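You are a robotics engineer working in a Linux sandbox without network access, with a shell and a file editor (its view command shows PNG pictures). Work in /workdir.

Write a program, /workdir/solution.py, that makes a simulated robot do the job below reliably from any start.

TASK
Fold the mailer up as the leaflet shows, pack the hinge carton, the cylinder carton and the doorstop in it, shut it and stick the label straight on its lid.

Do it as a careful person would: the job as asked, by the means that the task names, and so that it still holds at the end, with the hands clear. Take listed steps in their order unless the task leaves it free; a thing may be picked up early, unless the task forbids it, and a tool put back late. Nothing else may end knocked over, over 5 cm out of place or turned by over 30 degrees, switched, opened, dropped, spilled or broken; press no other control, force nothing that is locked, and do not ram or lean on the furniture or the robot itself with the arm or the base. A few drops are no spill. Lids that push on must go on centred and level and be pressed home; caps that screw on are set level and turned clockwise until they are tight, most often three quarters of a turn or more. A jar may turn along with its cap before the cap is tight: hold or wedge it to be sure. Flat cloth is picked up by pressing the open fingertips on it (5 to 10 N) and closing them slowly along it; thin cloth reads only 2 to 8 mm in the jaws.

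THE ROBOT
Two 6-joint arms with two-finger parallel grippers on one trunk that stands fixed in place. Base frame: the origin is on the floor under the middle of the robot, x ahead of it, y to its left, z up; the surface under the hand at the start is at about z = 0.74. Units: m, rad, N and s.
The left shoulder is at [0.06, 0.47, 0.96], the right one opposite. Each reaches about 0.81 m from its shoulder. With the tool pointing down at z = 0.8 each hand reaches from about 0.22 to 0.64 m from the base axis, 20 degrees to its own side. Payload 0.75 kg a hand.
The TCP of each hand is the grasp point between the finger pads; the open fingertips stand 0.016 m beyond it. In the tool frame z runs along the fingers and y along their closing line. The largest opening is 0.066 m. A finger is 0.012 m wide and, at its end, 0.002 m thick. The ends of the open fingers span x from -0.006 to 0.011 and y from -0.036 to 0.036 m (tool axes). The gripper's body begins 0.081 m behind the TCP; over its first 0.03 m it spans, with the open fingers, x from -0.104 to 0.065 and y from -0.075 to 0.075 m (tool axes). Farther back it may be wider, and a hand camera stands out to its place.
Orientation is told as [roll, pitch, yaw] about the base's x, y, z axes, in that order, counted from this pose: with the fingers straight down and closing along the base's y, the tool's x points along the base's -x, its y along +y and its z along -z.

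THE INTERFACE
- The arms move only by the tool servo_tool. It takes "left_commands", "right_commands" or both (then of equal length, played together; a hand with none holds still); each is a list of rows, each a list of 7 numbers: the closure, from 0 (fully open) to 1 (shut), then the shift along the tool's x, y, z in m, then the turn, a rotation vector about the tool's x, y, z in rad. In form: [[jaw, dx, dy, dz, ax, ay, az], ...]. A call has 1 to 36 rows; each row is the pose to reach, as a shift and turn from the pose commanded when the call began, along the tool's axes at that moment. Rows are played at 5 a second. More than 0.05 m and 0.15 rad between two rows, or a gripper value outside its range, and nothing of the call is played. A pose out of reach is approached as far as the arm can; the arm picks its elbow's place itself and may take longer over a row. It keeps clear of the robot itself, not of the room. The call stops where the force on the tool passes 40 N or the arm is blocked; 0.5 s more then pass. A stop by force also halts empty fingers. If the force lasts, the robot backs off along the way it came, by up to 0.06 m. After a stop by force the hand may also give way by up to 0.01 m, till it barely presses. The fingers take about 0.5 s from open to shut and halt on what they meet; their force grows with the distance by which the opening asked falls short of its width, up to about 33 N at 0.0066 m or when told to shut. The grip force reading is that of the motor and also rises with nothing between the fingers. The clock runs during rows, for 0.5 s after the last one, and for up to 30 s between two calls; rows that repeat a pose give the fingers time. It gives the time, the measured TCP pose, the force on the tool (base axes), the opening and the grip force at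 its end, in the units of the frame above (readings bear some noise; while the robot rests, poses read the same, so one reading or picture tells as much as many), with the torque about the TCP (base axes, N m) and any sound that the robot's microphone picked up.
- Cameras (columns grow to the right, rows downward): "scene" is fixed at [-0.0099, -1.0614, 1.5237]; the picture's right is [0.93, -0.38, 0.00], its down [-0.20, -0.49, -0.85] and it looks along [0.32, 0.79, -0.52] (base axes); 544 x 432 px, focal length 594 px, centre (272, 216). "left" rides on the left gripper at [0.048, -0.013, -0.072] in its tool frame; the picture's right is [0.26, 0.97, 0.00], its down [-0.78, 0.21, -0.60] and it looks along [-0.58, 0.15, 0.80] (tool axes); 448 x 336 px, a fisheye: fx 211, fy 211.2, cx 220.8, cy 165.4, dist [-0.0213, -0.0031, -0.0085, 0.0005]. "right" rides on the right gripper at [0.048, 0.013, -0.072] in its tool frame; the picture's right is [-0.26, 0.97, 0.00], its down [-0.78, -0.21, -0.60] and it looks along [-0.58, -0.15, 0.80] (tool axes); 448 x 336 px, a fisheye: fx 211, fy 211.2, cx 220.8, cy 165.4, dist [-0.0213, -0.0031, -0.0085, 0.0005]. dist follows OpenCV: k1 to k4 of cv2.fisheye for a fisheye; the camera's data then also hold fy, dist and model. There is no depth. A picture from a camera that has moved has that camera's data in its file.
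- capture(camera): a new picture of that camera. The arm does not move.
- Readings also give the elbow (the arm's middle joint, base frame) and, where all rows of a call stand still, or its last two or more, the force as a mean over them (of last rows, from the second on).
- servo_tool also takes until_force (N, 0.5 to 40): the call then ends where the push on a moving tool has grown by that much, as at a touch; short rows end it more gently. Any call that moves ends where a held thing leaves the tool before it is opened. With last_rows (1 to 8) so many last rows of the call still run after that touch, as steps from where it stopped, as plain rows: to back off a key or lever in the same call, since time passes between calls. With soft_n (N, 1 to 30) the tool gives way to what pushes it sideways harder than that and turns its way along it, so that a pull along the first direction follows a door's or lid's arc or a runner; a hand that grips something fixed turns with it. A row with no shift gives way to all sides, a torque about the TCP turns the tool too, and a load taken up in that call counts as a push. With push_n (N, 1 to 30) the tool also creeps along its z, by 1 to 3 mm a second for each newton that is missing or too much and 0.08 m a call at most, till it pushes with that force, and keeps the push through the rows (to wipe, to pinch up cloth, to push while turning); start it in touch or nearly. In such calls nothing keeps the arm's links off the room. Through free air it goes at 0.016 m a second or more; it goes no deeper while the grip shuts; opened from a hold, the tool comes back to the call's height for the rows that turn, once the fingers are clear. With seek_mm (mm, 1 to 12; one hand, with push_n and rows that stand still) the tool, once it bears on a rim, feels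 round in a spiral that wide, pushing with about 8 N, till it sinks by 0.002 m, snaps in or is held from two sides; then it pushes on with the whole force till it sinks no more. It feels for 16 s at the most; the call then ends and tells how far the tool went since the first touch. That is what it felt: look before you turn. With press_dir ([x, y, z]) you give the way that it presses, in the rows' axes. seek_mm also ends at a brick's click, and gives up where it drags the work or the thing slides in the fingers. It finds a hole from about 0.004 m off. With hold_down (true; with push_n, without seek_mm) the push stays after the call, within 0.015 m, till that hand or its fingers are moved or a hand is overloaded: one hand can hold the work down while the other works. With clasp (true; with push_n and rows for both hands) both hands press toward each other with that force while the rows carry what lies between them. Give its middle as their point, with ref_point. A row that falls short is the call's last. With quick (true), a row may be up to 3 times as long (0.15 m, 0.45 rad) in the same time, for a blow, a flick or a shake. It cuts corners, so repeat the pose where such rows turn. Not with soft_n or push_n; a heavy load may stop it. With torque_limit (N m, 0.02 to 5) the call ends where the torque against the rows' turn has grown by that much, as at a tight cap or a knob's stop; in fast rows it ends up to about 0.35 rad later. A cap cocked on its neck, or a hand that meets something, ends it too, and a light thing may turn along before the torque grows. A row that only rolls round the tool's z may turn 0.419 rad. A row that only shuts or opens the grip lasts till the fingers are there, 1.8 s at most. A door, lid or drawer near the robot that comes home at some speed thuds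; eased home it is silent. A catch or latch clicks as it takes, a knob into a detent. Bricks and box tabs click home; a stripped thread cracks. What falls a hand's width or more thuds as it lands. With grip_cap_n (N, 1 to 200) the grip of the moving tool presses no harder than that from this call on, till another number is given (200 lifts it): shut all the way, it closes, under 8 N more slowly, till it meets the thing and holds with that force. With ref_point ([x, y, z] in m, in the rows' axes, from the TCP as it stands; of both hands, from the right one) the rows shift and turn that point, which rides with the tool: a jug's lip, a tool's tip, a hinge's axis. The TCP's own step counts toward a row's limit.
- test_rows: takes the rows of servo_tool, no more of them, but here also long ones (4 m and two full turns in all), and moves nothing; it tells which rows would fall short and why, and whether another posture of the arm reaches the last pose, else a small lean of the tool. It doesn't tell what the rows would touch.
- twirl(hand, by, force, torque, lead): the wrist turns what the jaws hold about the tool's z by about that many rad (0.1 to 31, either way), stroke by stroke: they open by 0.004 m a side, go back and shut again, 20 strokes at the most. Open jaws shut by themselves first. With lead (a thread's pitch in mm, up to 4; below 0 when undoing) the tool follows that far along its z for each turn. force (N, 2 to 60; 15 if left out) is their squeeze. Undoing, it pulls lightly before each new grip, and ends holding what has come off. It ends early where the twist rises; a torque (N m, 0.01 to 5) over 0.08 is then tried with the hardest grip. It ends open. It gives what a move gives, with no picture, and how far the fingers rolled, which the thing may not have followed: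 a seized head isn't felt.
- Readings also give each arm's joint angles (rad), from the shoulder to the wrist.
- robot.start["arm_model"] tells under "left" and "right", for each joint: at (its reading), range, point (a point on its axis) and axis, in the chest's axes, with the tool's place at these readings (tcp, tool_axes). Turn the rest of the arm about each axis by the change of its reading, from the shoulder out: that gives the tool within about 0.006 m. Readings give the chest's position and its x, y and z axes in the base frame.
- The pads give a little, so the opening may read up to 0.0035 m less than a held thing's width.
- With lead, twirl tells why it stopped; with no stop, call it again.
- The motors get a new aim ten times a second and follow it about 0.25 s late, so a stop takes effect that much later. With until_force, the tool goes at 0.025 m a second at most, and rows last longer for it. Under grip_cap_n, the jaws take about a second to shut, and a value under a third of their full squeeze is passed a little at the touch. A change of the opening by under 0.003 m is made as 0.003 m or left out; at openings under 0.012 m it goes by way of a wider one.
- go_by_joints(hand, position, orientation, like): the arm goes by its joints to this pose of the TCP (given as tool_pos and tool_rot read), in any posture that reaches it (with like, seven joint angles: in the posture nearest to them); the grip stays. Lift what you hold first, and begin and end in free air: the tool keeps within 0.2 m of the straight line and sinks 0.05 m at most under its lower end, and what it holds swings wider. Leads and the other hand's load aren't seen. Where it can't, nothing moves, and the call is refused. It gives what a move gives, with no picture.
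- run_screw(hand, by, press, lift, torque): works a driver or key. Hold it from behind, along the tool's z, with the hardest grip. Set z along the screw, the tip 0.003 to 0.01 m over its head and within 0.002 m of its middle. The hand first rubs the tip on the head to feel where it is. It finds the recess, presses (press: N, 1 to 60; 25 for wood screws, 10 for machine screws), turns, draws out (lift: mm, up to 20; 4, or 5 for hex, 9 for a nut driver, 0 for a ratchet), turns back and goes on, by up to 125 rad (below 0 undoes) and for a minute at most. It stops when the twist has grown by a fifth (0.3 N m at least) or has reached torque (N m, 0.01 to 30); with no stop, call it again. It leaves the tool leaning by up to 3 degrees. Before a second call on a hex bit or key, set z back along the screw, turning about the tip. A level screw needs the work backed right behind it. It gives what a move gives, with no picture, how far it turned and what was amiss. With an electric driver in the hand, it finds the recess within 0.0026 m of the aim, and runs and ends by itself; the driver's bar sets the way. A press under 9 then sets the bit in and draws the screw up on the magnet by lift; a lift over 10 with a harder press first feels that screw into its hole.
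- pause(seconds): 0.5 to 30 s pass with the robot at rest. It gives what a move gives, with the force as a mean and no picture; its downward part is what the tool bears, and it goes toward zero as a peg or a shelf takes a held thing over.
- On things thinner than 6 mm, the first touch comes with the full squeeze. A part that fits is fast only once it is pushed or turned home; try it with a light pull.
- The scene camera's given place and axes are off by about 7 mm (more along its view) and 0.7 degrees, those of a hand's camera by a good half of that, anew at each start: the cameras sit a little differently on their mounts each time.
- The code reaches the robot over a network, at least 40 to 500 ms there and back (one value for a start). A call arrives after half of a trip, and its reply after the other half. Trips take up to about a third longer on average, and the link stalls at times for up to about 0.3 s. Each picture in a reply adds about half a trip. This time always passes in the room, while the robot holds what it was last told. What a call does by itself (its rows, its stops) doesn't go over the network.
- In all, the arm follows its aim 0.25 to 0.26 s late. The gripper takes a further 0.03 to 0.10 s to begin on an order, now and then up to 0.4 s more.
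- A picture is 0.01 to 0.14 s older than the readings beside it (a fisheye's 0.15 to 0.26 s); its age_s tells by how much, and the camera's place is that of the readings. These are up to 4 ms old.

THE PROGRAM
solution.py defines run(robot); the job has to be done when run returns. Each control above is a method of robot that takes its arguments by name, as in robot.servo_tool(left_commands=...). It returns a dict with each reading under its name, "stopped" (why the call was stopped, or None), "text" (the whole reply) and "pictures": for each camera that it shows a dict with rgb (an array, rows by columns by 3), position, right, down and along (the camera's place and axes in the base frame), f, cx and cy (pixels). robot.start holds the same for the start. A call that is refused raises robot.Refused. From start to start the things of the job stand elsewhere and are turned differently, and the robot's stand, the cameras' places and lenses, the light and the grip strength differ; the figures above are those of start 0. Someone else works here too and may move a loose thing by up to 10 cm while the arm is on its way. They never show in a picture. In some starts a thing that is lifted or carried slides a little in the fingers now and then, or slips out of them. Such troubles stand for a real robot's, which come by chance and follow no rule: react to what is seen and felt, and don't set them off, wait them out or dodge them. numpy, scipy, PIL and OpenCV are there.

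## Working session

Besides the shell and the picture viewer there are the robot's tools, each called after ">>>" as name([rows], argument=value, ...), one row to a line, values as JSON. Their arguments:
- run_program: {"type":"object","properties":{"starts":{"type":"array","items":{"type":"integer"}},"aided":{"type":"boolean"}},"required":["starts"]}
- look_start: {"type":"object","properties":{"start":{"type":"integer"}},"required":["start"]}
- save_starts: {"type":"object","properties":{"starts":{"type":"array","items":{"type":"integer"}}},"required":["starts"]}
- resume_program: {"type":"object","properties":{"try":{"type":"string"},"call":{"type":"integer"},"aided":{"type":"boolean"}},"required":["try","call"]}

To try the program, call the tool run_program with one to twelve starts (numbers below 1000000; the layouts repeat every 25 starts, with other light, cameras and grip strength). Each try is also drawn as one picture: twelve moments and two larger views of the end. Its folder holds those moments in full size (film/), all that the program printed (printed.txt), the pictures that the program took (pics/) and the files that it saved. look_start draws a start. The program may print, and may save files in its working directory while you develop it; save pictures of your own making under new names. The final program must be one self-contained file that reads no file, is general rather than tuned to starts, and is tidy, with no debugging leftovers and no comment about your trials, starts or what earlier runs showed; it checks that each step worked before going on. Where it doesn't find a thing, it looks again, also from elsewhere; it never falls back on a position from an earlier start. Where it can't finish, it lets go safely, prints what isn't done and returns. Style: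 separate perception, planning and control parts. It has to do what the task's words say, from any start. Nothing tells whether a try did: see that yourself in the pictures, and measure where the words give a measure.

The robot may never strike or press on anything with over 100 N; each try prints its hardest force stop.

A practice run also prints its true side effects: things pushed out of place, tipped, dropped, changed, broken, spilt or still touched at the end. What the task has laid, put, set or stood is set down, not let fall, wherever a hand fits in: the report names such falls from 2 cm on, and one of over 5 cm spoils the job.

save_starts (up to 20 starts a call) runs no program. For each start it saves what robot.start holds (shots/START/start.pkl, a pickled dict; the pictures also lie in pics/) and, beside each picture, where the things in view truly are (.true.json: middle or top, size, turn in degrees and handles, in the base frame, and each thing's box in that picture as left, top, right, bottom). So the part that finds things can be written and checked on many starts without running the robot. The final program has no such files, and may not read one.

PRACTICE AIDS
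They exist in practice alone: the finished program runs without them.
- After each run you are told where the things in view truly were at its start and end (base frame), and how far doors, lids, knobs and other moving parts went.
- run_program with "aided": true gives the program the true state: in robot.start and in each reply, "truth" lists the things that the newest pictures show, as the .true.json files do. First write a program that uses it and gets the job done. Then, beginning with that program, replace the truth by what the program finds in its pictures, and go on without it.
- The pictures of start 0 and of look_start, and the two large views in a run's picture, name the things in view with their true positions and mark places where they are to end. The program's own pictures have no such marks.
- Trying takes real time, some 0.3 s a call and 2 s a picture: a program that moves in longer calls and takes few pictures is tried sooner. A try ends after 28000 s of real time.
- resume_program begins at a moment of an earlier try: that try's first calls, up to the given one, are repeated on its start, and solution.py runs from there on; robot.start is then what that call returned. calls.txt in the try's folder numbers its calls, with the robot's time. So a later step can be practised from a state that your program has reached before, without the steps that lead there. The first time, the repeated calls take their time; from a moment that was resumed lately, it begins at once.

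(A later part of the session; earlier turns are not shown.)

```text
truly, at the start (base frame, m): mailer middle [0.295, -0.038, 0.741], turned -87.0 degrees; hinge carton middle [0.379, 0.197, 0.749], turned -87.0 degrees; mailer inside top [0.299, -0.038, 0.743], turned -87.0 degrees; cylinder carton middle [0.44, 0.355, 0.75], turned -3.0 degrees; doorstop middle [0.593, 0.192, 0.75], turned 145.0 degrees; label middle [0.449, -0.362, 0.815], turned -104.0 degrees; mailer right outer wall middle [0.302, -0.173, 0.741], turned to 0.0 degrees (shut 90.0, open 0.0); mailer right wall top middle [0.303, -0.208, 0.741], turned to 0.0 degrees (shut 90.0, open 0.0); mailer right back ear middle [0.393, -0.161, 0.741], turned to 0.0 degrees (shut 90.0, open 0.0); mailer left back ear middle [0.38, 0.094, 0.741], turned to 0.0 degrees (shut 90.0, open 0.0); mailer left inner wall middle [0.284, 0.166, 0.741], turned to 0.0 degrees (shut 90.0, open 0.0); mailer right inner wall middle [0.305, -0.242, 0.741], turned to 0.0 degrees (shut 90.0, open 0.0); mailer left wall top middle [0.286, 0.132, 0.741], turned to 0.0 degrees (shut 90.0, open 0.0); mailer right front ear middle [0.21, -0.17, 0.741], turned to -0.0 degrees (shut 90.0, open 0.0); mailer back wall middle [0.388, -0.033, 0.741], turned to -0.0 degrees (shut 90.0, open 0.0); mailer left outer wall middle [0.288, 0.097, 0.741], turned to 0.0 degrees (shut 90.0, open 0.0)
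truly, at the end (base frame, m): mailer inside top [0.375, 0.003, 0.743], turned -90.0 degrees; label middle [0.373, -0.012, 0.804], turned -90.0 degrees; label feeder middle [0.491, -0.373, 0.777], turned -104.0 degrees; mailer right wall top middle [0.371, -0.097, 0.805], turned to 80.4 degrees (shut 90.0, open 0.0); mailer left wall top middle [0.371, 0.104, 0.805], turned to 81.5 degrees (shut 90.0, open 0.0); mailer right outer wall middle [0.371, -0.1, 0.773], turned to 89.6 degrees (shut 90.0, open 0.0); mailer left outer wall middle [0.371, 0.107, 0.773], turned to 89.6 degrees (shut 90.0, open 0.0); mailer right inner wall middle [0.371, -0.093, 0.775], turned to 98.8 degrees (shut 90.0, open 0.0); mailer right lid wing middle [0.372, -0.089, 0.779], turned to 89.1 degrees (shut 90.0, open 0.0); mailer left inner wall middle [0.371, 0.1, 0.774], turned to 97.8 degrees (shut 90.0, open 0.0); mailer left lid wing middle [0.371, 0.096, 0.779], turned to 89.1 degrees (shut 90.0, open 0.0); mailer lid middle [0.372, 0.003, 0.802], turned to 91.5 degrees (shut 90.0, open 0.0); mailer back wall middle [0.432, 0.004, 0.773], turned to 90.7 degrees (shut 90.0, open 0.0); mailer front wall middle [0.309, 0.003, 0.773], turned to 89.3 degrees (shut 90.0, open 0.0); mailer tuck flap middle [0.312, 0.003, 0.772], turned to 88.1 degrees (shut 90.0, open 0.0)
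truly, parts that move: mailer right outer wall turns from 90 (shut) to 0 (open) degrees: 0 at the start, -0.5 to 90.4 on the way, 89.6 at the end; mailer right wall top turns from 90 (shut) to 0 (open) degrees: 0 at the start, -0.1 to 99 on the way, 80.4 at the end; mailer right back ear turns from 90 (shut) to 0 (open) degrees: 0 at the start, -1.9 to 166.4 on the way, 89.6 at the end; mailer left back ear turns from 90 (shut) to 0 (open) degrees: 0 at the start, -28.6 to 162.6 on the way, 89.6 at the end; mailer left inner wall turns from 90 (shut) to 0 (open) degrees: 0 at the start, 0 to 109.6 on the way, 97.8 at the end; mailer right inner wall turns from 90 (shut) to 0 (open) degrees: 0 at the start, 0 to 109.2 on the way, 98.8 at the end; mailer left wall top turns from 90 (shut) to 0 (open) degrees: 0 at the start, -0.2 to 98.2 on the way, 81.5 at the end; mailer right front ear turns from 90 (shut) to 0 (open) degrees: -0 at the start, -2.4 to 167.4 on the way, 89.5 at the end
complete

start 148: the program ran to its end; ended at 1181 s after 565 calls; force stops 0; side effects: none; picture: runs/095_start148/film.png
truly, at the start (base frame, m): mailer middle [0.292, 0.033, 0.741], turned -85.0 degrees; hinge carton middle [0.344, 0.369, 0.749], turned -12.0 degrees; mailer inside top [0.296, 0.033, 0.743], turned -85.0 degrees; cylinder carton middle [0.491, 0.395, 0.75], turned -175.0 degrees; doorstop middle [0.325, 0.457, 0.75], turned 150.0 degrees; label middle [0.312, -0.274, 0.815], turned -121.0 degrees; mailer right outer wall middle [0.304, -0.102, 0.741], turned to 0.0 degrees (shut 90.0, open 0.0); mailer front wall middle [0.199, 0.024, 0.741], turned to 0.0 degrees (shut 90.0, open 0.0); mailer back wall middle [0.385, 0.041, 0.741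], turned to -0.0 degrees (shut 90.0, open 0.0); mailer right front ear middle [0.212, -0.103, 0.741], turned to -0.0 degrees (shut 90.0, open 0.0); mailer right back ear middle [0.395, -0.086, 0.741], turned to 0.0 degrees (shut 90.0, open 0.0); mailer right wall top middle [0.308, -0.136, 0.741], turned to 0.0 degrees (shut 90.0, open 0.0); mailer right inner wall middle [0.311, -0.171, 0.741], turned to 0.0 degrees (shut 90.0, open 0.0); mailer left outer wall middle [0.279, 0.167, 0.741], turned to 0.0 degrees (shut 90.0, open 0.0); mailer left front ear middle [0.188, 0.151, 0.741], turned to -0.0 degrees (shut 90.0, open 0.0); mailer left back ear middle [0.371, 0.168, 0.741], turned to 0.0 degrees (shut 90.0, open 0.0)
truly, at the end (base frame, m): mailer inside top [0.358, 0.007, 0.743], turned -95.0 degrees; label middle [0.353, -0.008, 0.804], turned -96.0 degrees; label feeder middle [0.349, -0.296, 0.777], turned -121.0 degrees; mailer left wall top middle [0.363, 0.108, 0.805], turned to 81.5 degrees (shut 90.0, open 0.0); mailer right wall top middle [0.344, -0.092, 0.805], turned to 80.1 degrees (shut 90.0, open 0.0); mailer left outer wall middle [0.364, 0.111, 0.773], turned to 89.6 degrees (shut 90.0, open 0.0); mailer left inner wall middle [0.363, 0.104, 0.774], turned to 97.8 degrees (shut 90.0, open 0.0); mailer left lid wing middle [0.363, 0.1, 0.779], turned to 89.1 degrees (shut 90.0, open 0.0); mailer right outer wall middle [0.344, -0.095, 0.773], turned to 89.6 degrees (shut 90.0, open 0.0); mailer right inner wall middle [0.344, -0.088, 0.775], turned to 99.1 degrees (shut 90.0, open 0.0); mailer right lid wing middle [0.346, -0.084, 0.779], turned to 89.6 degrees (shut 90.0, open 0.0); mailer lid middle [0.354, 0.008, 0.802], turned to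 91.5 degrees (shut 90.0, open 0.0); mailer front wall middle [0.292, 0.014, 0.773], turned to 89.4 degrees (shut 90.0, open 0.0); mailer tuck flap middle [0.295, 0.013, 0.772], turned to 88.1 degrees (shut 90.0, open 0.0); mailer back wall middle [0.414, 0.002, 0.773], turned to 90.7 degrees (shut 90.0, open 0.0)
truly, parts that move: mailer right outer wall turns from 90 (shut) to 0 (open) degrees: 0 at the start, -0.1 to 90.4 on the way, 89.6 at the end; mailer front wall turns from 90 (shut) to 0 (open) degrees: 0 at the start, -0.4 to 134.3 on the way, 89.4 at the end; mailer back wall turns from 90 (shut) to 0 (open) degrees: -0 at the start, -0 to 91.1 on the way, 90.7 at the end; mailer right front ear turns from 90 (shut) to 0 (open) degrees: -0 at the start, -2.9 to 166.8 on the way, 89.6 at the end; mailer right back ear turns from 90 (shut) to 0 (open) degrees: 0 at the start, -1.2 to 168.9 on the way, 89.6 at the end; mailer right wall top turns from 90 (shut) to 0 (open) degrees: 0 at the start, -0.2 to 99.3 on the way, 80.1 at the end; mailer right inner wall turns from 90 (shut) to 0 (open) degrees: 0 at the start, 0 to 106.6 on the way, 99.1 at the end; mailer left outer wall turns from 90 (shut) to 0 (open) degrees: 0 at the start, -0.1 to 90.4 on the way, 89.6 at the end
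complete

start 135: the program ran to its end; ended at 1101 s after 533 calls; force stops 0; side effects: none; picture: runs/095_start135/film.png
truly, at the start (base frame, m): mailer middle [0.293, 0.007, 0.741], turned -91.0 degrees; hinge carton middle [0.304, 0.32, 0.749], turned 136.0 degrees; mailer inside top [0.297, 0.007, 0.743], turned -91.0 degrees; cylinder carton middle [0.431, 0.292, 0.75], turned -129.0 degrees; doorstop middle [0.417, 0.401, 0.75], turned -141.0 degrees; label middle [0.396, -0.301, 0.815], turned -100.0 degrees; mailer right outer wall middle [0.291, -0.128, 0.741], turned to 0.0 degrees (shut 90.0, open 0.0); mailer front wall middle [0.2, 0.008, 0.741], turned to 0.0 degrees (shut 90.0, open 0.0); mailer back wall middle [0.386, 0.006, 0.741], turned to -0.0 degrees (shut 90.0, open 0.0); mailer right front ear middle [0.2, -0.12, 0.741], turned to -0.0 degrees (shut 90.0, open 0.0); mailer left inner wall middle [0.295, 0.211, 0.741], turned to 0.0 degrees (shut 90.0, open 0.0); mailer right wall top middle [0.291, -0.163, 0.741], turned to 0.0 degrees (shut 90.0, open 0.0); mailer right back ear middle [0.383, -0.122, 0.741], turned to 0.0 degrees (shut 90.0, open 0.0); mailer left wall top middle [0.294, 0.177, 0.741], turned to 0.0 degrees (shut 90.0, open 0.0); mailer right inner wall middle [0.291, -0.197, 0.741], turned to 0.0 degrees (shut 90.0, open 0.0); mailer left outer wall middle [0.294, 0.142, 0.741], turned to 0.0 degrees (shut 90.0, open 0.0)
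truly, at the end (base frame, m): mailer inside top [0.374, 0.008, 0.743], turned -90.0 degrees; label middle [0.37, -0.011, 0.804], turned -90.0 degrees; label feeder middle [0.438, -0.308, 0.777], turned -100.0 degrees; mailer left wall top middle [0.37, 0.109, 0.805], turned to 80.5 degrees (shut 90.0, open 0.0); mailer right wall top middle [0.37, -0.092, 0.805], turned to 80.1 degrees (shut 90.0, open 0.0); mailer left outer wall middle [0.37, 0.112, 0.773], turned to 89.6 degrees (shut 90.0, open 0.0); mailer left inner wall middle [0.37, 0.105, 0.775], turned to 98.7 degrees (shut 90.0, open 0.0); mailer left lid wing middle [0.37, 0.101, 0.779], turned to 89.1 degrees (shut 90.0, open 0.0); mailer right outer wall middle [0.37, -0.095, 0.773], turned to 89.6 degrees (shut 90.0, open 0.0); mailer right inner wall middle [0.37, -0.088, 0.775], turned to 99.1 degrees (shut 90.0, open 0.0); mailer right lid wing middle [0.371, -0.084, 0.779], turned to 89.1 degrees (shut 90.0, open 0.0); mailer lid middle [0.371, 0.008, 0.802], turned to 91.5 degrees (shut 90.0, open 0.0); mailer back wall middle [0.431, 0.009, 0.773], turned to 90.7 degrees (shut 90.0, open 0.0); mailer front wall middle [0.308, 0.008, 0.773], turned to 89.4 degrees (shut 90.0, open 0.0); mailer tuck flap middle [0.311, 0.008, 0.772], turned to 88.1 degrees (shut 90.0, open 0.0)
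truly, parts that move: mailer right outer wall turns from 90 (shut) to 0 (open) degrees: 0 at the start, -0.3 to 90.4 on the way, 89.6 at the end; mailer front wall turns from 90 (shut) to 0 (open) degrees: 0 at the start, -0.2 to 89.6 on the way, 89.4 at the end; mailer back wall turns from 90 (shut) to 0 (open) degrees: -0 at the start, -0 to 91.2 on the way, 90.7 at the end; mailer right front ear turns from 90 (shut) to 0 (open) degrees: -0 at the start, -2.8 to 168.9 on the way, 89.5 at the end; mailer left inner wall turns from 90 (shut) to 0 (open) degrees: 0 at the start, 0 to 109.6 on the way, 98.7 at the end; mailer right wall top turns from 90 (shut) to 0 (open) degrees: 0 at the start, -0.1 to 99.4 on the way, 80.1 at the end; mailer right back ear turns from 90 (shut) to 0 (open) degrees: 0 at the start, -0.9 to 169.7 on the way, 89.6 at the end; mailer left wall top turns from 90 (shut) to 0 (open) degrees: 0 at the start, -0.2 to 99.3 on the way, 80.5 at the end
complete

start 139: the program ran to its end; ended at 741 s after 376 calls; force stops 0; side effects: none; picture: runs/095_start139/film.png
truly, at the start (base frame, m): mailer middle [0.337, 0.088, 0.741], turned -117.0 degrees; hinge carton middle [0.327, 0.535, 0.749], turned 89.0 degrees; mailer inside top [0.34, 0.086, 0.743], turned -117.0 degrees; cylinder carton middle [0.373, 0.421, 0.75], turned 104.0 degrees; doorstop middle [0.274, 0.424, 0.75], turned -4.0 degrees; label middle [0.486, -0.203, 0.815], turned -90.0 degrees; mailer right outer wall middle [0.276, -0.033, 0.741], turned to 0.0 degrees (shut 90.0, open 0.0); mailer right wall top middle [0.26, -0.064, 0.741], turned to 0.0 degrees (shut 90.0, open 0.0); mailer right front ear middle [0.197, 0.015, 0.741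], turned to -0.0 degrees (shut 90.0, open 0.0); mailer right back ear middle [0.361, -0.068, 0.741], turned to 0.0 degrees (shut 90.0, open 0.0); mailer right inner wall middle [0.245, -0.095, 0.741], turned to 0.0 degrees (shut 90.0, open 0.0); mailer front wall middle [0.254, 0.129, 0.741], turned to 0.0 degrees (shut 90.0, open 0.0); mailer back wall middle [0.42, 0.045, 0.741], turned to -0.0 degrees (shut 90.0, open 0.0); mailer right lid wing middle [0.45, -0.099, 0.741], turned to 0.0 degrees (shut 90.0, open 0.0); mailer lid middle [0.501, 0.004, 0.741], turned to -0.0 degrees (shut 90.0, open 0.0); mailer left outer wall middle [0.398, 0.208, 0.741], turned to 0.0 degrees (shut 90.0, open 0.0)
truly, at the end (base frame, m): mailer middle [0.347, 0.061, 0.741], turned -98.0 degrees; hinge carton middle [0.327, 0.535, 0.749], turned 89.0 degrees; mailer inside top [0.351, 0.06, 0.743], turned -98.0 degrees; cylinder carton middle [0.447, 0.486, 0.75], turned -61.0 degrees; doorstop middle [0.274, 0.424, 0.75], turned -4.0 degrees; label middle [0.486, -0.203, 0.815], turned -90.0 degrees; mailer left wall top middle [0.366, 0.202, 0.794], turned to 38.4 degrees (shut 90.0, open 0.0); mailer left inner wall middle [0.362, 0.173, 0.808], turned to 70.5 degrees (shut 90.0, open 0.0); mailer left lid wing middle [0.486, 0.159, 0.848], turned to -6.7 degrees (shut 90.0, open 0.0); mailer left outer wall middle [0.363, 0.183, 0.766], turned to 51.4 degrees (shut 90.0, open 0.0); mailer left front ear middle [0.312, 0.169, 0.78], turned to 82.9 degrees (shut 90.0, open 0.0); mailer left back ear middle [0.412, 0.156, 0.781], turned to 84.1 degrees (shut 90.0, open 0.0); label feeder middle [0.529, -0.203, 0.777], turned -90.0 degrees; mailer right inner wall middle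 [0.32, -0.142, 0.743], turned to 0.1 degrees (shut 90.0, open 0.0); mailer right lid wing middle [0.453, -0.07, 0.849], turned to 0.5 degrees (shut 90.0, open 0.0); mailer right wall top middle [0.325, -0.108, 0.742], turned to -0.1 degrees (shut 90.0, open 0.0)
truly, parts that move: mailer right outer wall turns from 90 (shut) to 0 (open) degrees: 0 at the start, -0.2 to 3.1 on the way, 0.6 at the end; mailer right wall top turns from 90 (shut) to 0 (open) degrees: 0 at the start, -0.1 to 0.7 on the way, -0.1 at the end; mailer right front ear turns from 90 (shut) to 0 (open) degrees: -0 at the start, -2.6 to 167.4 on the way, 66.5 at the end; mailer right back ear turns from 90 (shut) to 0 (open) degrees: 0 at the start, -4.1 to 165.1 on the way, 78.4 at the end; mailer right inner wall turns from 90 (shut) to 0 (open) degrees: 0 at the start, 0 to 0.5 on the way, 0.1 at the end; mailer front wall turns from 90 (shut) to 0 (open) degrees: 0 at the start, 0 to 90 on the way, 66.5 at the end; mailer back wall turns from 90 (shut) to 0 (open) degrees: -0 at the start, -0 to 92.2 on the way, 60.7 at the end; mailer right lid wing turns from 90 (shut) to 0 (open) degrees: 0 at the start, 0 to 0.5 on the way, 0.5 at the end
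FAILED at roll the left side 7x2 7x3

start 142: the program ran to its end; ended at 1020 s after 524 calls; force stops 0; side effects: none; picture: runs/095_start142/film.png
truly, at the start (base frame, m): mailer middle [0.301, 0.105, 0.741], turned -91.0 degrees; hinge carton middle [0.545, 0.266, 0.749], turned 151.0 degrees; mailer inside top [0.305, 0.105, 0.743], turned -91.0 degrees; cylinder carton middle [0.319, 0.402, 0.75], turned 49.0 degrees; doorstop middle [0.416, 0.474, 0.75], turned 148.0 degrees; label middle [0.484, -0.226, 0.815], turned -54.0 degrees; mailer left inner wall middle [0.305, 0.309, 0.741], turned to 0.0 degrees (shut 90.0, open 0.0); mailer left wall top middle [0.305, 0.275, 0.741], turned to 0.0 degrees (shut 90.0, open 0.0); mailer left outer wall middle [0.304, 0.24, 0.741], turned to 0.0 degrees (shut 90.0, open 0.0); mailer left back ear middle [0.395, 0.23, 0.741], turned to 0.0 degrees (shut 90.0, open 0.0); mailer right outer wall middle [0.299, -0.03, 0.741], turned to 0.0 degrees (shut 90.0, open 0.0); mailer left front ear middle [0.212, 0.234, 0.741], turned to -0.0 degrees (shut 90.0, open 0.0); mailer right wall top middle [0.298, -0.065, 0.741], turned to 0.0 degrees (shut 90.0, open 0.0); mailer right front ear middle [0.207, -0.021, 0.741], turned to -0.0 degrees (shut 90.0, open 0.0); mailer right inner wall middle [0.297, -0.099, 0.741], turned to 0.0 degrees (shut 90.0, open 0.0); mailer right back ear middle [0.39, -0.024, 0.741], turned to 0.0 degrees (shut 90.0, open 0.0)
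truly, at the end (base frame, m): mailer inside top [0.369, 0.01, 0.743], turned -95.0 degrees; label middle [0.362, -0.01, 0.804], turned -96.0 degrees; label feeder middle [0.518, -0.201, 0.777], turned -54.0 degrees; mailer left wall top middle [0.374, 0.11, 0.805], turned to 81.3 degrees (shut 90.0, open 0.0); mailer right wall top middle [0.355, -0.09, 0.805], turned to 81.0 degrees (shut 90.0, open 0.0); mailer left outer wall middle [0.374, 0.113, 0.773], turned to 89.6 degrees (shut 90.0, open 0.0); mailer left lid wing middle [0.374, 0.102, 0.779], turned to 89.1 degrees (shut 90.0, open 0.0); mailer right outer wall middle [0.355, -0.093, 0.773], turned to 89.6 degrees (shut 90.0, open 0.0); mailer right inner wall middle [0.356, -0.086, 0.775], turned to 98.2 degrees (shut 90.0, open 0.0); mailer right lid wing middle [0.357, -0.082, 0.779], turned to 89.1 degrees (shut 90.0, open 0.0); mailer lid middle [0.365, 0.01, 0.802], turned to 91.5 degrees (shut 90.0, open 0.0); mailer front wall middle [0.303, 0.016, 0.773], turned to 89.4 degrees (shut 90.0, open 0.0); mailer tuck flap middle [0.306, 0.015, 0.772], turned to 88.1 degrees (shut 90.0, open 0.0); mailer back wall middle [0.426, 0.004, 0.773], turned to 90.7 degrees (shut 90.0, open 0.0)
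truly, parts that move: mailer left inner wall turns from 90 (shut) to 0 (open) degrees: 0 at the start, 0 to 110.4 on the way, 98 at the end; mailer left wall top turns from 90 (shut) to 0 (open) degrees: 0 at the start, -0.2 to 99.2 on the way, 81.3 at the end; mailer left outer wall turns from 90 (shut) to 0 (open) degrees: 0 at the start, -0.1 to 90.4 on the way, 89.6 at the end; mailer left back ear turns from 90 (shut) to 0 (open) degrees: 0 at the start, -27 to 164.6 on the way, 89.6 at the end; mailer right outer wall turns from 90 (shut) to 0 (open) degrees: 0 at the start, -0.2 to 90.4 on the way, 89.6 at the end; mailer left front ear turns from 90 (shut) to 0 (open) degrees: -0 at the start, -27.1 to 160.5 on the way, 89.5 at the end; mailer right wall top turns from 90 (shut) to 0 (open) degrees: 0 at the start, -0.2 to 99.3 on the way, 81 at the end; mailer right front ear turns from 90 (shut) to 0 (open) degrees: -0 at the start, -2.9 to 168.2 on the way, 89.5 at the end
complete

start 145: the program ran to its end; ended at 1058 s after 569 calls; force stops 0; side effects: none; picture: runs/095_start145/film.png
truly, at the start (base frame, m): mailer middle [0.316, 0.049, 0.741], turned -76.0 degrees; hinge carton middle [0.299, 0.436, 0.749], turned -178.0 degrees; mailer inside top [0.32, 0.05, 0.743], turned -76.0 degrees; cylinder carton middle [0.606, 0.296, 0.75], turned -104.0 degrees; doorstop middle [0.389, 0.311, 0.75], turned -89.0 degrees; label middle [0.463, -0.264, 0.815], turned -81.0 degrees; mailer right outer wall middle [0.348, -0.082, 0.741], turned to 0.0 degrees (shut 90.0, open 0.0); mailer right wall top middle [0.356, -0.116, 0.741], turned to 0.0 degrees (shut 90.0, open 0.0); mailer right back ear middle [0.435, -0.053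, 0.741], turned to 0.0 degrees (shut 90.0, open 0.0); mailer right inner wall middle [0.364, -0.149, 0.741], turned to 0.0 degrees (shut 90.0, open 0.0); mailer right front ear middle [0.257, -0.096, 0.741], turned to -0.0 degrees (shut 90.0, open 0.0); mailer back wall middle [0.407, 0.071, 0.741], turned to -0.0 degrees (shut 90.0, open 0.0); mailer front wall middle [0.226, 0.027, 0.741], turned to 0.0 degrees (shut 90.0, open 0.0); mailer right lid wing middle [0.523, -0.02, 0.741], turned to 0.0 degrees (shut 90.0, open 0.0); mailer lid middle [0.495, 0.092, 0.741], turned to -0.0 degrees (shut 90.0, open 0.0); mailer left outer wall middle [0.284, 0.18, 0.741], turned to 0.0 degrees (shut 90.0, open 0.0)
truly, at the end (base frame, m): mailer inside top [0.365, 0.017, 0.743], turned -89.0 degrees; label middle [0.362, -0.004, 0.804], turned -89.0 degrees; label feeder middle [0.506, -0.258, 0.777], turned -81.0 degrees; mailer left wall top middle [0.359, 0.117, 0.805], turned to 81.4 degrees (shut 90.0, open 0.0); mailer left outer wall middle [0.359, 0.12, 0.773], turned to 89.6 degrees (shut 90.0, open 0.0); mailer right wall top middle [0.363, -0.084, 0.805], turned to 80.4 degrees (shut 90.0, open 0.0); mailer left lid wing middle [0.36, 0.109, 0.779], turned to 89.1 degrees (shut 90.0, open 0.0); mailer right outer wall middle [0.363, -0.087, 0.773], turned to 89.6 degrees (shut 90.0, open 0.0); mailer right inner wall middle [0.363, -0.08, 0.775], turned to 98.9 degrees (shut 90.0, open 0.0); mailer right lid wing middle [0.364, -0.076, 0.779], turned to 89.1 degrees (shut 90.0, open 0.0); mailer lid middle [0.362, 0.017, 0.802], turned to 91.5 degrees (shut 90.0, open 0.0); mailer back wall middle [0.422, 0.018, 0.773], turned to 90.7 degrees (shut 90.0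, open 0.0); mailer tuck flap middle [0.302, 0.015, 0.772], turned to 88.1 degrees (shut 90.0, open 0.0); mailer front wall middle [0.299, 0.015, 0.773], turned to 89.4 degrees (shut 90.0, open 0.0)
truly, parts that move: mailer right outer wall turns from 90 (shut) to 0 (open) degrees: 0 at the start, 0 to 90.4 on the way, 89.6 at the end; mailer right wall top turns from 90 (shut) to 0 (open) degrees: 0 at the start, -0.2 to 99.3 on the way, 80.4 at the end; mailer right back ear turns from 90 (shut) to 0 (open) degrees: 0 at the start, -4.6 to 164.3 on the way, 89.6 at the end; mailer right inner wall turns from 90 (shut) to 0 (open) degrees: 0 at the start, 0 to 108.8 on the way, 98.9 at the end; mailer right front ear turns from 90 (shut) to 0 (open) degrees: -0 at the start, -2.5 to 164.9 on the way, 89.5 at the end; mailer back wall turns from 90 (shut) to 0 (open) degrees: -0 at the start, -0 to 91.1 on the way, 90.7 at the end; mailer front wall turns from 90 (shut) to 0 (open) degrees: 0 at the start, 0 to 89.4 on the way, 89.4 at the end; mailer right lid wing turns from 90 (shut) to 0 (open) degrees: 0 at the start, -18.8 to 169.5 on the way, 89.1 at the end
complete

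start 126: the program ran to its end; ended at 1085 s after 558 calls; force stops 0; side effects: none; picture: runs/095_start126/film.png
truly, at the start (base frame, m): mailer middle [0.293, 0.163, 0.741], turned -87.0 degrees; hinge carton middle [0.303, 0.492, 0.749], turned -97.0 degrees; mailer inside top [0.297, 0.163, 0.743], turned -87.0 degrees; cylinder carton middle [0.529, 0.35, 0.75], turned -168.0 degrees; doorstop middle [0.545, 0.495, 0.75], turned -107.0 degrees; label middle [0.509, -0.203, 0.815], turned -126.0 degrees; mailer right outer wall middle [0.301, 0.028, 0.741], turned to 0.0 degrees (shut 90.0, open 0.0); mailer right wall top middle [0.303, -0.007, 0.741], turned to 0.0 degrees (shut 90.0, open 0.0); mailer right front ear middle [0.209, 0.03, 0.741], turned to 0.0 degrees (shut 90.0, open 0.0); mailer right inner wall middle [0.305, -0.041, 0.742], turned to 0.0 degrees (shut 90.0, open 0.0); mailer right back ear middle [0.392, 0.041, 0.741], turned to 0.0 degrees (shut 90.0, open 0.0); mailer front wall middle [0.2, 0.157, 0.741], turned to 0.0 degrees (shut 90.0, open 0.0); mailer back wall middle [0.386, 0.169, 0.741], turned to 0.0 degrees (shut 90.0, open 0.0); mailer right lid wing middle [0.485, 0.059, 0.741], turned to 0.0 degrees (shut 90.0, open 0.0); mailer lid middle [0.477, 0.174, 0.741], turned to 0.0 degrees (shut 90.0, open 0.0); mailer left inner wall middle [0.281, 0.367, 0.741], turned to 0.0 degrees (shut 90.0, open 0.0)
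truly, at the end (base frame, m): mailer inside top [0.377, -0.001, 0.743], turned -90.0 degrees; label middle [0.374, -0.023, 0.804], turned -90.0 degrees; label feeder middle [0.544, -0.228, 0.777], turned -126.0 degrees; mailer right wall top middle [0.373, -0.101, 0.805], turned to 80.7 degrees (shut 90.0, open 0.0); mailer left wall top middle [0.372, 0.099, 0.805], turned to 81.1 degrees (shut 90.0, open 0.0); mailer right outer wall middle [0.373, -0.104, 0.773], turned to 89.6 degrees (shut 90.0, open 0.0); mailer right inner wall middle [0.373, -0.097, 0.775], turned to 98.5 degrees (shut 90.0, open 0.0); mailer right lid wing middle [0.374, -0.093, 0.779], turned to 89.1 degrees (shut 90.0, open 0.0); mailer left outer wall middle [0.372, 0.103, 0.773], turned to 89.6 degrees (shut 90.0, open 0.0); mailer left inner wall middle [0.372, 0.096, 0.775], turned to 98.1 degrees (shut 90.0, open 0.0); mailer left lid wing middle [0.372, 0.092, 0.779], turned to 89.1 degrees (shut 90.0, open 0.0); mailer lid middle [0.373, -0.001, 0.802], turned to 91.5 degrees (shut 90.0, open 0.0); mailer back wall middle [0.434, 0.0, 0.773], turned to 90.7 degrees (shut 90.0, open 0.0); mailer front wall middle [0.311, -0.001, 0.773], turned to 89.3 degrees (shut 90.0, open 0.0); mailer tuck flap middle [0.314, -0.001, 0.772], turned to 88.1 degrees (shut 90.0, open 0.0)
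truly, parts that move: mailer right outer wall turns from 90 (shut) to 0 (open) degrees: 0 at the start, 0 to 90.4 on the way, 89.6 at the end; mailer right wall top turns from 90 (shut) to 0 (open) degrees: 0 at the start, -0.2 to 99.3 on the way, 80.7 at the end; mailer right front ear turns from 90 (shut) to 0 (open) degrees: 0 at the start, -2.8 to 169.6 on the way, 89.5 at the end; mailer right inner wall turns from 90 (shut) to 0 (open) degrees: 0 at the start, 0 to 103.4 on the way, 98.5 at the end; mailer right back ear turns from 90 (shut) to 0 (open) degrees: 0 at the start, -3.1 to 165.1 on the way, 89.6 at the end; mailer front wall turns from 90 (shut) to 0 (open) degrees: 0 at the start, 0 to 89.6 on the way, 89.3 at the end; mailer back wall turns from 90 (shut) to 0 (open) degrees: 0 at the start, 0 to 91.2 on the way, 90.7 at the end; mailer right lid wing turns from 90 (shut) to 0 (open) degrees: 0 at the start, 0 to 166.1 on the way, 89.1 at the end
complete

start 132: the program ran to its end; ended at 659 s after 282 calls; force stops 1, the hardest at 42 N; side effects: none; picture: runs/095_start132/film.png
truly, at the start (base frame, m): mailer middle [0.297, -0.043, 0.741], turned -75.0 degrees; hinge carton middle [0.471, 0.396, 0.749], turned 76.0 degrees; mailer inside top [0.301, -0.041, 0.743], turned -75.0 degrees; cylinder carton middle [0.511, 0.268, 0.75], turned 108.0 degrees; doorstop middle [0.329, 0.341, 0.75], turned 13.0 degrees; label middle [0.364, -0.397, 0.815], turned -65.0 degrees; mailer left lid wing middle [0.445, 0.118, 0.741], turned to 0.0 degrees (shut 90.0, open 0.0); mailer back wall middle [0.387, -0.018, 0.741], turned to -0.0 degrees (shut 90.0, open 0.0); mailer left back ear middle [0.352, 0.105, 0.741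], turned to 0.0 degrees (shut 90.0, open 0.0); mailer right back ear middle [0.419, -0.141, 0.741], turned to 0.0 degrees (shut 90.0, open 0.0); mailer right outer wall middle [0.333, -0.173, 0.741], turned to 0.0 degrees (shut 90.0, open 0.0); mailer lid middle [0.475, 0.006, 0.741], turned to -0.0 degrees (shut 90.0, open 0.0); mailer left inner wall middle [0.243, 0.154, 0.741], turned to 0.0 degrees (shut 90.0, open 0.0); mailer front wall middle [0.207, -0.067, 0.741], turned to 0.0 degrees (shut 90.0, open 0.0); mailer left wall top middle [0.252, 0.121, 0.741], turned to 0.0 degrees (shut 90.0, open 0.0); mailer right wall top middle [0.342, -0.206, 0.741], turned to 0.0 degrees (shut 90.0, open 0.0)
truly, at the end (base frame, m): mailer middle [0.38, 0.008, 0.741], turned -87.0 degrees; hinge carton middle [0.471, 0.396, 0.749], turned 76.0 degrees; mailer inside top [0.384, 0.008, 0.743], turned -87.0 degrees; cylinder carton middle [0.584, 0.316, 0.75], turned -60.0 degrees; doorstop middle [0.297, 0.408, 0.75], turned 12.0 degrees; label middle [0.364, -0.397, 0.815], turned -65.0 degrees; label feeder middle [0.403, -0.379, 0.777], turned -65.0 degrees; mailer left inner wall middle [0.37, 0.19, 0.804], turned to 1.0 degrees (shut 90.0, open 0.0); mailer left wall top middle [0.371, 0.164, 0.782], turned to 0.9 degrees (shut 90.0, open 0.0); mailer left lid wing middle [0.496, 0.131, 0.849], turned to 0.4 degrees (shut 90.0, open 0.0); mailer right inner wall middle [0.393, -0.196, 0.742], turned to 0.1 degrees (shut 90.0, open 0.0); mailer right wall top middle [0.391, -0.162, 0.742], turned to -0.1 degrees (shut 90.0, open 0.0); mailer left outer wall middle [0.373, 0.136, 0.761], turned to 37.5 degrees (shut 90.0, open 0.0); mailer left back ear middle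 [0.427, 0.113, 0.781], turned to 84.8 degrees (shut 90.0, open 0.0); mailer right lid wing middle [0.509, -0.1, 0.849], turned to 0.7 degrees (shut 90.0, open 0.0); mailer left front ear middle [0.329, 0.108, 0.779], turned to 84.3 degrees (shut 90.0, open 0.0)
truly, parts that move: mailer left lid wing turns from 90 (shut) to 0 (open) degrees: 0 at the start, -0.4 to 3.2 on the way, 0.4 at the end; mailer back wall turns from 90 (shut) to 0 (open) degrees: -0 at the start, -0 to 92.2 on the way, 60.7 at the end; mailer left back ear turns from 90 (shut) to 0 (open) degrees: 0 at the start, -23.6 to 163 on the way, 84.8 at the end; mailer right back ear turns from 90 (shut) to 0 (open) degrees: 0 at the start, -4.3 to 168.1 on the way, 87.1 at the end; mailer right outer wall turns from 90 (shut) to 0 (open) degrees: 0 at the start, -0.3 to 3.2 on the way, 0.4 at the end; mailer lid turns from 90 (shut) to 0 (open) degrees: -0 at the start, -2.6 to 0.2 on the way, -0.5 at the end; mailer left inner wall turns from 90 (shut) to 0 (open) degrees: 0 at the start, 0 to 13.8 on the way, 1 at the end; mailer front wall turns from 90 (shut) to 0 (open) degrees: 0 at the start, -0.2 to 135.4 on the way, 70.9 at the end
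FAILED at roll the left side 7x2 7x3

start 141: the program ran to its end; ended at 1065 s after 549 calls; force stops 0; side effects: none; picture: runs/095_start141/film.png
truly, at the start (base frame, m): mailer middle [0.311, 0.035, 0.741], turned -114.0 degrees; hinge carton middle [0.321, 0.289, 0.749], turned 54.0 degrees; mailer inside top [0.315, 0.034, 0.743], turned -114.0 degrees; cylinder carton middle [0.418, 0.362, 0.75], turned -95.0 degrees; doorstop middle [0.573, 0.141, 0.75], turned -104.0 degrees; label middle [0.56, -0.272, 0.815], turned -87.0 degrees; mailer left inner wall middle [0.395, 0.221, 0.741], turned to 0.0 degrees (shut 90.0, open 0.0); mailer left wall top middle [0.381, 0.19, 0.741], turned to 0.0 degrees (shut 90.0, open 0.0); mailer left outer wall middle [0.367, 0.158, 0.741], turned to 0.0 degrees (shut 90.0, open 0.0); mailer back wall middle [0.396, -0.003, 0.741], turned to -0.0 degrees (shut 90.0, open 0.0); mailer left front ear middle [0.28, 0.189, 0.741], turned to -0.0 degrees (shut 90.0, open 0.0); mailer right back ear middle [0.342, -0.119, 0.741], turned to 0.0 degrees (shut 90.0, open 0.0); mailer right outer wall middle [0.256, -0.088, 0.741], turned to 0.0 degrees (shut 90.0, open 0.0); mailer lid middle [0.479, -0.041, 0.741], turned to -0.0 degrees (shut 90.0, open 0.0); mailer right lid wing middle [0.433, -0.146, 0.741], turned to 0.0 degrees (shut 90.0, open 0.0); mailer right wall top middle [0.241, -0.119, 0.741], turned to 0.0 degrees (shut 90.0, open 0.0)
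truly, at the end (base frame, m): mailer inside top [0.38, -0.002, 0.743], turned -91.0 degrees; label middle [0.377, -0.02, 0.804], turned -91.0 degrees; mailer right wall top middle [0.375, -0.102, 0.805], turned to 80.1 degrees (shut 90.0, open 0.0); mailer left wall top middle [0.377, 0.099, 0.805], turned to 80.7 degrees (shut 90.0, open 0.0); mailer right outer wall middle [0.375, -0.105, 0.773], turned to 89.6 degrees (shut 90.0, open 0.0); mailer left outer wall middle [0.378, 0.102, 0.773], turned to 89.6 degrees (shut 90.0, open 0.0); label feeder middle [0.602, -0.269, 0.777], turned -87.0 degrees; mailer right inner wall middle [0.375, -0.098, 0.775], turned to 99.1 degrees (shut 90.0, open 0.0); mailer right lid wing middle [0.376, -0.094, 0.779], turned to 89.1 degrees (shut 90.0, open 0.0); mailer left inner wall middle [0.377, 0.095, 0.775], turned to 98.6 degrees (shut 90.0, open 0.0); mailer left lid wing middle [0.378, 0.091, 0.779], turned to 89.1 degrees (shut 90.0, open 0.0); mailer lid middle [0.377, -0.002, 0.802], turned to 91.5 degrees (shut 90.0, open 0.0); mailer back wall middle [0.437, -0.002, 0.773], turned to 90.7 degrees (shut 90.0, open 0.0); mailer front wall middle [0.314, -0.001, 0.773], turned to 89.3 degrees (shut 90.0, open 0.0); mailer tuck flap middle [0.318, -0.001, 0.772], turned to 88.1 degrees (shut 90.0, open 0.0)
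truly, parts that move: mailer left inner wall turns from 90 (shut) to 0 (open) degrees: 0 at the start, -0.1 to 102.7 on the way, 98.6 at the end; mailer left wall top turns from 90 (shut) to 0 (open) degrees: 0 at the start, -0.2 to 99.3 on the way, 80.7 at the end; mailer left outer wall turns from 90 (shut) to 0 (open) degrees: 0 at the start, 0 to 90.4 on the way, 89.6 at the end; mailer back wall turns from 90 (shut) to 0 (open) degrees: -0 at the start, -0.1 to 91.1 on the way, 90.7 at the end; mailer left front ear turns from 90 (shut) to 0 (open) degrees: -0 at the start, -26.6 to 162.1 on the way, 89.5 at the end; mailer right back ear turns from 90 (shut) to 0 (open) degrees: 0 at the start, -1.1 to 166.7 on the way, 89.6 at the end; mailer right outer wall turns from 90 (shut) to 0 (open) degrees: 0 at the start, 0 to 90.4 on the way, 89.6 at the end; mailer lid turns from 90 (shut) to 0 (open) degrees: -0 at the start, -2.2 to 91.5 on the way, 91.5 at the end
complete
```

```bash
cd /workdir; cut -c1-220 runs/095_start128/log.txt | head -70
```

```text
== 0 find everything call 0 t=0 real 0
  fit hinge carton 0.90 [417. 264. -54.] d[ 4. -3. -1.] z0.749 t0
  fit cylinder carton 0.85 [305. 189. -24.] d[ 5. -3. -1.] z0.75 t0
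  fit doorstop 0.80 [292. 310.   0.] d[ 6. -4. -0.] z0.75 t0
  fit label 0.90 [ 324. -483.   -5.] d[ 6. -2. -0.] z0.815 t0
== 1 fold the back wall call 21 t=31 real 68
    22 idle right moved [ 1. -3. -1.] Fz-3
  fit cylinder carton 0.96 [302. 191. -23.] d[ 2. -1. -0.] z0.75 t0
    28 pick:313<clear_way:354 l at[-226.  235.   13.] off[-1.  0.  8.] o65.0 Fz25
  fit cylinder carton 0.96 [302. 191. -24.] d[ 2. -1. -1.] z0.75 t0
    36 pick:313<clear_way:354 l at[-226.  233.   13.] off[-0. -2.  8.] o56.5 Fz24
  fit cylinder carton 0.96 [302. 190. -23.] d[ 2. -2.  0.] z0.75 t0
    46 pick:313<clear_way:354 l at[-226.  234.   12.] off[-0. -0.  8.] o63.4 Fz29
  fit cylinder carton 0.96 [302. 191. -23.] d[ 2. -1.  0.] z0.75 t0
    56 pick:313<clear_way:354 l at[-224.  234.   13.] off[ 1. -0.  8.] o65.0 Fz26
  fit cylinder carton 0.96 [302. 191. -23.] d[ 2. -1. -0.] z0.75 t0
    66 pick:313<clear_way:354 l at[-225.  235.   13.] off[ 0. -0.  8.] o65.3 Fz31
Setback: the cylinder carton is not to be gripped.
  [73] attempt:197 lr 0.85 0.94 [ 363. -129.  -33.] d[ 3. -2.  0.]
== 1 fold the back wall AGAIN call 73 t=130 real 141
  fit cylinder carton 0.96 [302. 191. -23.] d[ 2. -1.  0.] z0.75 t0
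    82 pick:313<clear_way:354 l at[-224.  234.   13.] off[ 1. -1.  8.] o64.1 Fz27
  fit cylinder carton 0.96 [302. 191. -23.] d[ 2. -1.  0.] z0.75 t0
    92 pick:313<clear_way:354 l at[-223.  237.   12.] off[2. 1. 8.] o62.8 Fz27
  fit cylinder carton 0.96 [302. 190. -23.] d[ 2. -2. -0.] z0.75 t0
    102 pick:313<clear_way:354 l at[-223.  235.   12.] off[ 1. -0.  8.] o65.3 Fz28
  fit cylinder carton 0.97 [302. 190. -23.] d[ 2. -2. -0.] z0.75 t0
    112 pick:313<clear_way:354 l at[-222.  234.   13.] off[ 3. -1.  8.] o64.6 Fz24
  fit cylinder carton 0.96 [302. 191. -23.] d[ 2. -1. -0.] z0.75 t0
    122 pick:313<clear_way:354 l at[-221.  236.   13.] off[4. 0. 8.] o63.4 Fz25
Setback: the cylinder carton is not to be gripped.
  [129] attempt:197 lr 0.87 0.95 [ 363. -129.  -33.] d[ 3. -2.  0.]
== 1 fold the back wall AGAIN call 129 t=223 real 212
    130 idle right moved [1. 3. 1.] Fz1
  fit cylinder carton 0.96 [302. 191. -23.] d[ 2. -1.  0.] z0.75 t0
    138 pick:313<clear_way:354 l at[-224.  236.   12.] off[1. 0. 8.] o65.3 Fz28
  fit cylinder carton 0.96 [302. 191. -23.] d[ 2. -1. -0.] z0.75 t0
    148 pick:313<clear_way:354 l at[-222.  236.   13.] off[2. 1. 8.] o66.1 Fz27
  fit cylinder carton 0.96 [302. 191. -23.] d[ 2. -1. -0.] z0.75 t0
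    158 pick:313<clear_way:354 l at[-223.  235.   13.] off[ 2. -1.  8.] o65.9 Fz27
  fit cylinder carton 0.96 [302. 191. -23.] d[ 2. -1. -0.] z0.75 t0
    168 pick:313<clear_way:354 l at[-224.  236.   13.] off[1. 1. 8.] o61.9 Fz25
  fit cylinder carton 0.96 [302. 190. -23.] d[ 2. -2.  0.] z0.75 t0
    178 pick:313<clear_way:354 l at[-224.  235.   12.] off[1. 0. 8.] o65.0 Fz31
Setback: the cylinder carton is not to be gripped.
  [185] attempt:197 lr 0.85 0.93 [ 363. -129.  -33.] d[ 3. -2.  0.]
    186 idle right moved [-1. -1. -1.] Fz0
== end FAILED at fold the back wall call 187 t=322 real 287
```

```bash
cd /workdir && sed -n '/== 7 roll/,$p' runs/095_start132/log.txt | cut -c1-220 | head -70
```

```text
== 7 roll the left side call 197 t=478 real 514
    198 idle right moved [1. 1. 2.] Fz-4
    201 idle left moved [ 1. -1.  1.] Fz0
  [203] roll_left_side:563<attempt:191 lr 0.86 0.86 [377.  43.  -2.] d[-0.  4.  0.] f=54 b=46 LfE=89/84 LbE=86 RfE=90/88 RbE=88
  [206] pinch_front:492<crease_left_side:535 r 0.80 [376.  43.  -2.] d[-1.  4. -0.] f=54 b=46 LfE=89/84 LbE=86 RfE=90/88 RbE=88
  [208] stopped in row 5 (right hand): the held thing left the tool; the commanded pose is now the measured one
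    209 pinch_front:494<crease_left_side:535 r at[-66. -51.  38.] off[0. 0. 0.] o8.0 Fz0
    211 pinch_front:495<crease_left_side:535 r at[-63. -52.  39.] off[3. 1. 3.] o2.0 Fz4
  [213] crease_left_side:537<roll_left_side:567 l 0.76 [376.  42.  -2.] d[ 0.  5. -0.] f=89 b=47 LfE=88/84 LbE=87 RfE=90/87 RbE=87
    215 idle right moved [ 2. -2.  2.] Fz-4
    216 crease_left_side:540<roll_left_side:567 r at[-60. -50.  40.] off[1. 2. 6.] o2.0 Fz10
    216 idle left moved [-2. -3.  2.] Fz-7
    219 idle left moved [-1.  1.  0.] Fz-4
    220 idle right moved [0. 1. 2.] Fz-6
    223 idle left moved [ 0. -1.  2.] Fz-4
  [225] crease_left_side:534<roll_left_side:567 lr 0.83 0.88 [379.  41.  -3.] d[-0.  5.  0.] f=70 b=48 lid=-2? LfE=87/84 LbE=87 Lo=39 RfE=90 RbE=87
    226 idle left moved [ 1. -1.  2.] Fz-3
    227 idle right moved [-1. -0. -1.] Fz2
  [228] pinch_front:492<clamp_walls:549 l 0.83 [379.  40.  -3.] d[0. 4. 0.] f=70 b=48 lid=-2 LfE=87/84 LbE=87? Lo=40 RfE=90 RbE=87
    231 pinch_front:495<clamp_walls:549 l at[-65.  51.  37.] off[ 1. -1.  1.] o2.0 Fz2
    232 clamp_walls:550<roll_left_side:574 l at[-60.  49.  37.] off[ 1. -3.  2.] o2.0 Fz3
    233 idle left moved [ 1.  1. -0.] Fz2
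    234 clamp_walls:552<roll_left_side:574 r at[ -3. -69.  64.] off[ 7.  4. 14.] o58.8 Fz9
  [238] clamp_walls:556<roll_left_side:574 l 0.71 [381.  38.  -4.] d[1. 3. 0.] f=87 b=93 lid=-2 LfE=84? LbE=91? Lo=37? RfE=90 RbE=87
    240 roll:518<roll_left_side:577 l at[ -2. 126. 105.] off[ 5. 16.  0.] o5.6 Fz12
    240 idle right moved [13. -9.  0.] Fz10
  [241] stopped in row 3 (left hand): the force on the tool passed its limit at 42 N (the readings are from after the stop); the commanded pose is now the measured one
    242 roll:520<roll_left_side:577 l at[  1. 132. 100.] off[-0.  1. -1.] o24.4 Fz0
    242 idle right moved [-7.  5.  2.] Fz12
Setback: stopped in row 3 (left hand): the force on the tool passed its limit at 42 N (the readings are from after the stop); the commanded pose is now the measured one.
    243 idle right moved [-1.  1.  0.] Fz13
    244 idle left moved [ 0. -0.  2.] Fz-6
  [250] roll_left_side:573<attempt:191 lr 0.63 0.77 [381.  13.   4.] d[1. 5. 1.] f=71 b=62 lid=-2 LfE=88/84 LbE=87 Lo=5/38! Ltop=44/1! Li=10/1! RfE=89 RbE=86
== 7 roll the left side AGAIN call 250 t=601 real 641
    251 idle right moved [1. 2. 3.] Fz-2
  fit doorstop 0.90 [330. 343.   0.] d[ 1.  2. -0.] z0.75 t0
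    259 pick:313<clear_way:354 l at[-29. 331.   4.] off[ 2. -2. -1.] o36.2 Fz2
    259 idle right moved [1. 1. 2.] Fz-2
    260 pick:315<clear_way:354 l at[-30. 332.  38.] off[ 0. -2. -2.] o36.2 Fz-6
    266 put:326<park:346 l at[-57. 401.   4.] off[-1. -1. -1.] o36.2 Fz8
    267 put:329<park:346 l at[-56. 401.   4.] off[-1. -1. -3.] o45.2 Fz-5
Setback: the hands find no place to bear on the card.
    272 attempt:197 r at[ -49. -148.  158.] off[-3.  2. -2.] o65.0 Fz-1
  [274] attempt:197 lr 0.62 0.69 [381.  12.   4.] d[1. 4. 1.] f=69 b=62 LfE=87 LbE=87 Lo=5/38! Ltop=41/1! Li=7/1 RfE=90/88 RbE=87
== 7 roll the left side AGAIN call 274 t=643 real 673
Setback: the hands find no place to bear on the card.
    275 idle right moved [-0. -2. -0.] Fz-1
  [280] attempt:197 lr 0.63 0.71 [381.  12.   4.] d[1. 4. 1.] f=69 b=62 LfE=87 LbE=87 Lo=11/38! Ltop=37/1! Li=4/1 RfE=90/88 RbE=88
    281 idle right moved [2. 1. 2.] Fz-2
    282 idle left moved [1. 0. 1.] Fz-4
== end FAILED at roll the left side call 282 t=659 real 683
```

```bash
cd /workdir && sed -n 20,32p runs/095_start128/calls.txt | cut -c1-400; ls runs/095_start128 runs/095_start128/film | head -60; cat dev/raw.py dev/obs.py
```

```text
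20 30.9 s capture
21 31.2 s capture
22 45.0 s servo_tool
23 46.1 s pause
24 46.3 s capture
25 47.5 s servo_tool
26 48.6 s servo_tool
27 50.1 s servo_tool
28 56.2 s servo_tool
29 58.4 s servo_tool
30 59.5 s servo_tool
31 60.7 s pause
32 60.9 s capture
runs/095_start128:
calls.txt
ck_0.pkl
ck_1.pkl
ck_1a.pkl
ck_1b.pkl
ck_end.pkl
film
film.png
fit_0024.pkl
fit_0032.pkl
fit_0040.pkl
fit_0050.pkl
fit_0060.pkl
fit_0076.pkl
fit_0086.pkl
fit_0096.pkl
fit_0106.pkl
fit_0116.pkl
fit_0132.pkl
fit_0142.pkl
fit_0152.pkl
fit_0162.pkl
fit_0172.pkl
log.txt
obs_0073.pkl
obs_0129.pkl
obs_0185.pkl
pics
printed.txt
solution.py

runs/095_start128/film:
00_0s.png
01_24s.png
02_50s.png
03_62s.png
04_87s.png
05_110s.png
06_137s.png
07_164s.png
08_198s.png
09_226s.png
10_273s.png
11_322s.png
"""dev: raw recorded views.  raw.py run:n[:k] ...  (k: which view)"""
import sys; sys.path.insert(0,'/workdir/dev')
from obs import *
ims=[]
for a in sys.argv[1:]:
    run,n,*k=a.split(':'); views=load(run,n)[0]
    for v in ([views[int(k[0])]] if k else views):
        im=draw(v,None,1.6)[70:470,110:610].copy(); cv2.putText(im,f'{run[-3:]} {n} {v.name}',(5,20),0,.6,(0,255,255),2); ims.append(im)
cv2.imwrite('/tmp/o.png',grid(ims,3 if len(ims)>4 else 2))
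"""dev: show recorded observations.  obs.py run n n n ..."""
import sys; sys.path.insert(0,'/workdir/dev')
from job import *
def load(run,n): return pickle.load(open(glob.glob(f'/workdir/runs/{run}*/obs_{int(n):04d}.pkl')[0],'rb'))
if __name__=='__main__':
    ims=[]
    for n in sys.argv[2:]:
        views,prior,est,who,ok=load(sys.argv[1],n)
        for v in views:
            if not ok:
                est.x,est.P=prior[0].copy(),prior[1].copy()
            sh=est.observe(v)
            im=draw(v,est.mailer,1.4); cv2.putText(im,f'{n} {v.name} {sh:.2f}',(5,20),0,.6,(0,255,255),2); ims.append(im)
    cv2.imwrite('/tmp/o.png',grid(ims,2 if len(ims)<5 else 3))
```

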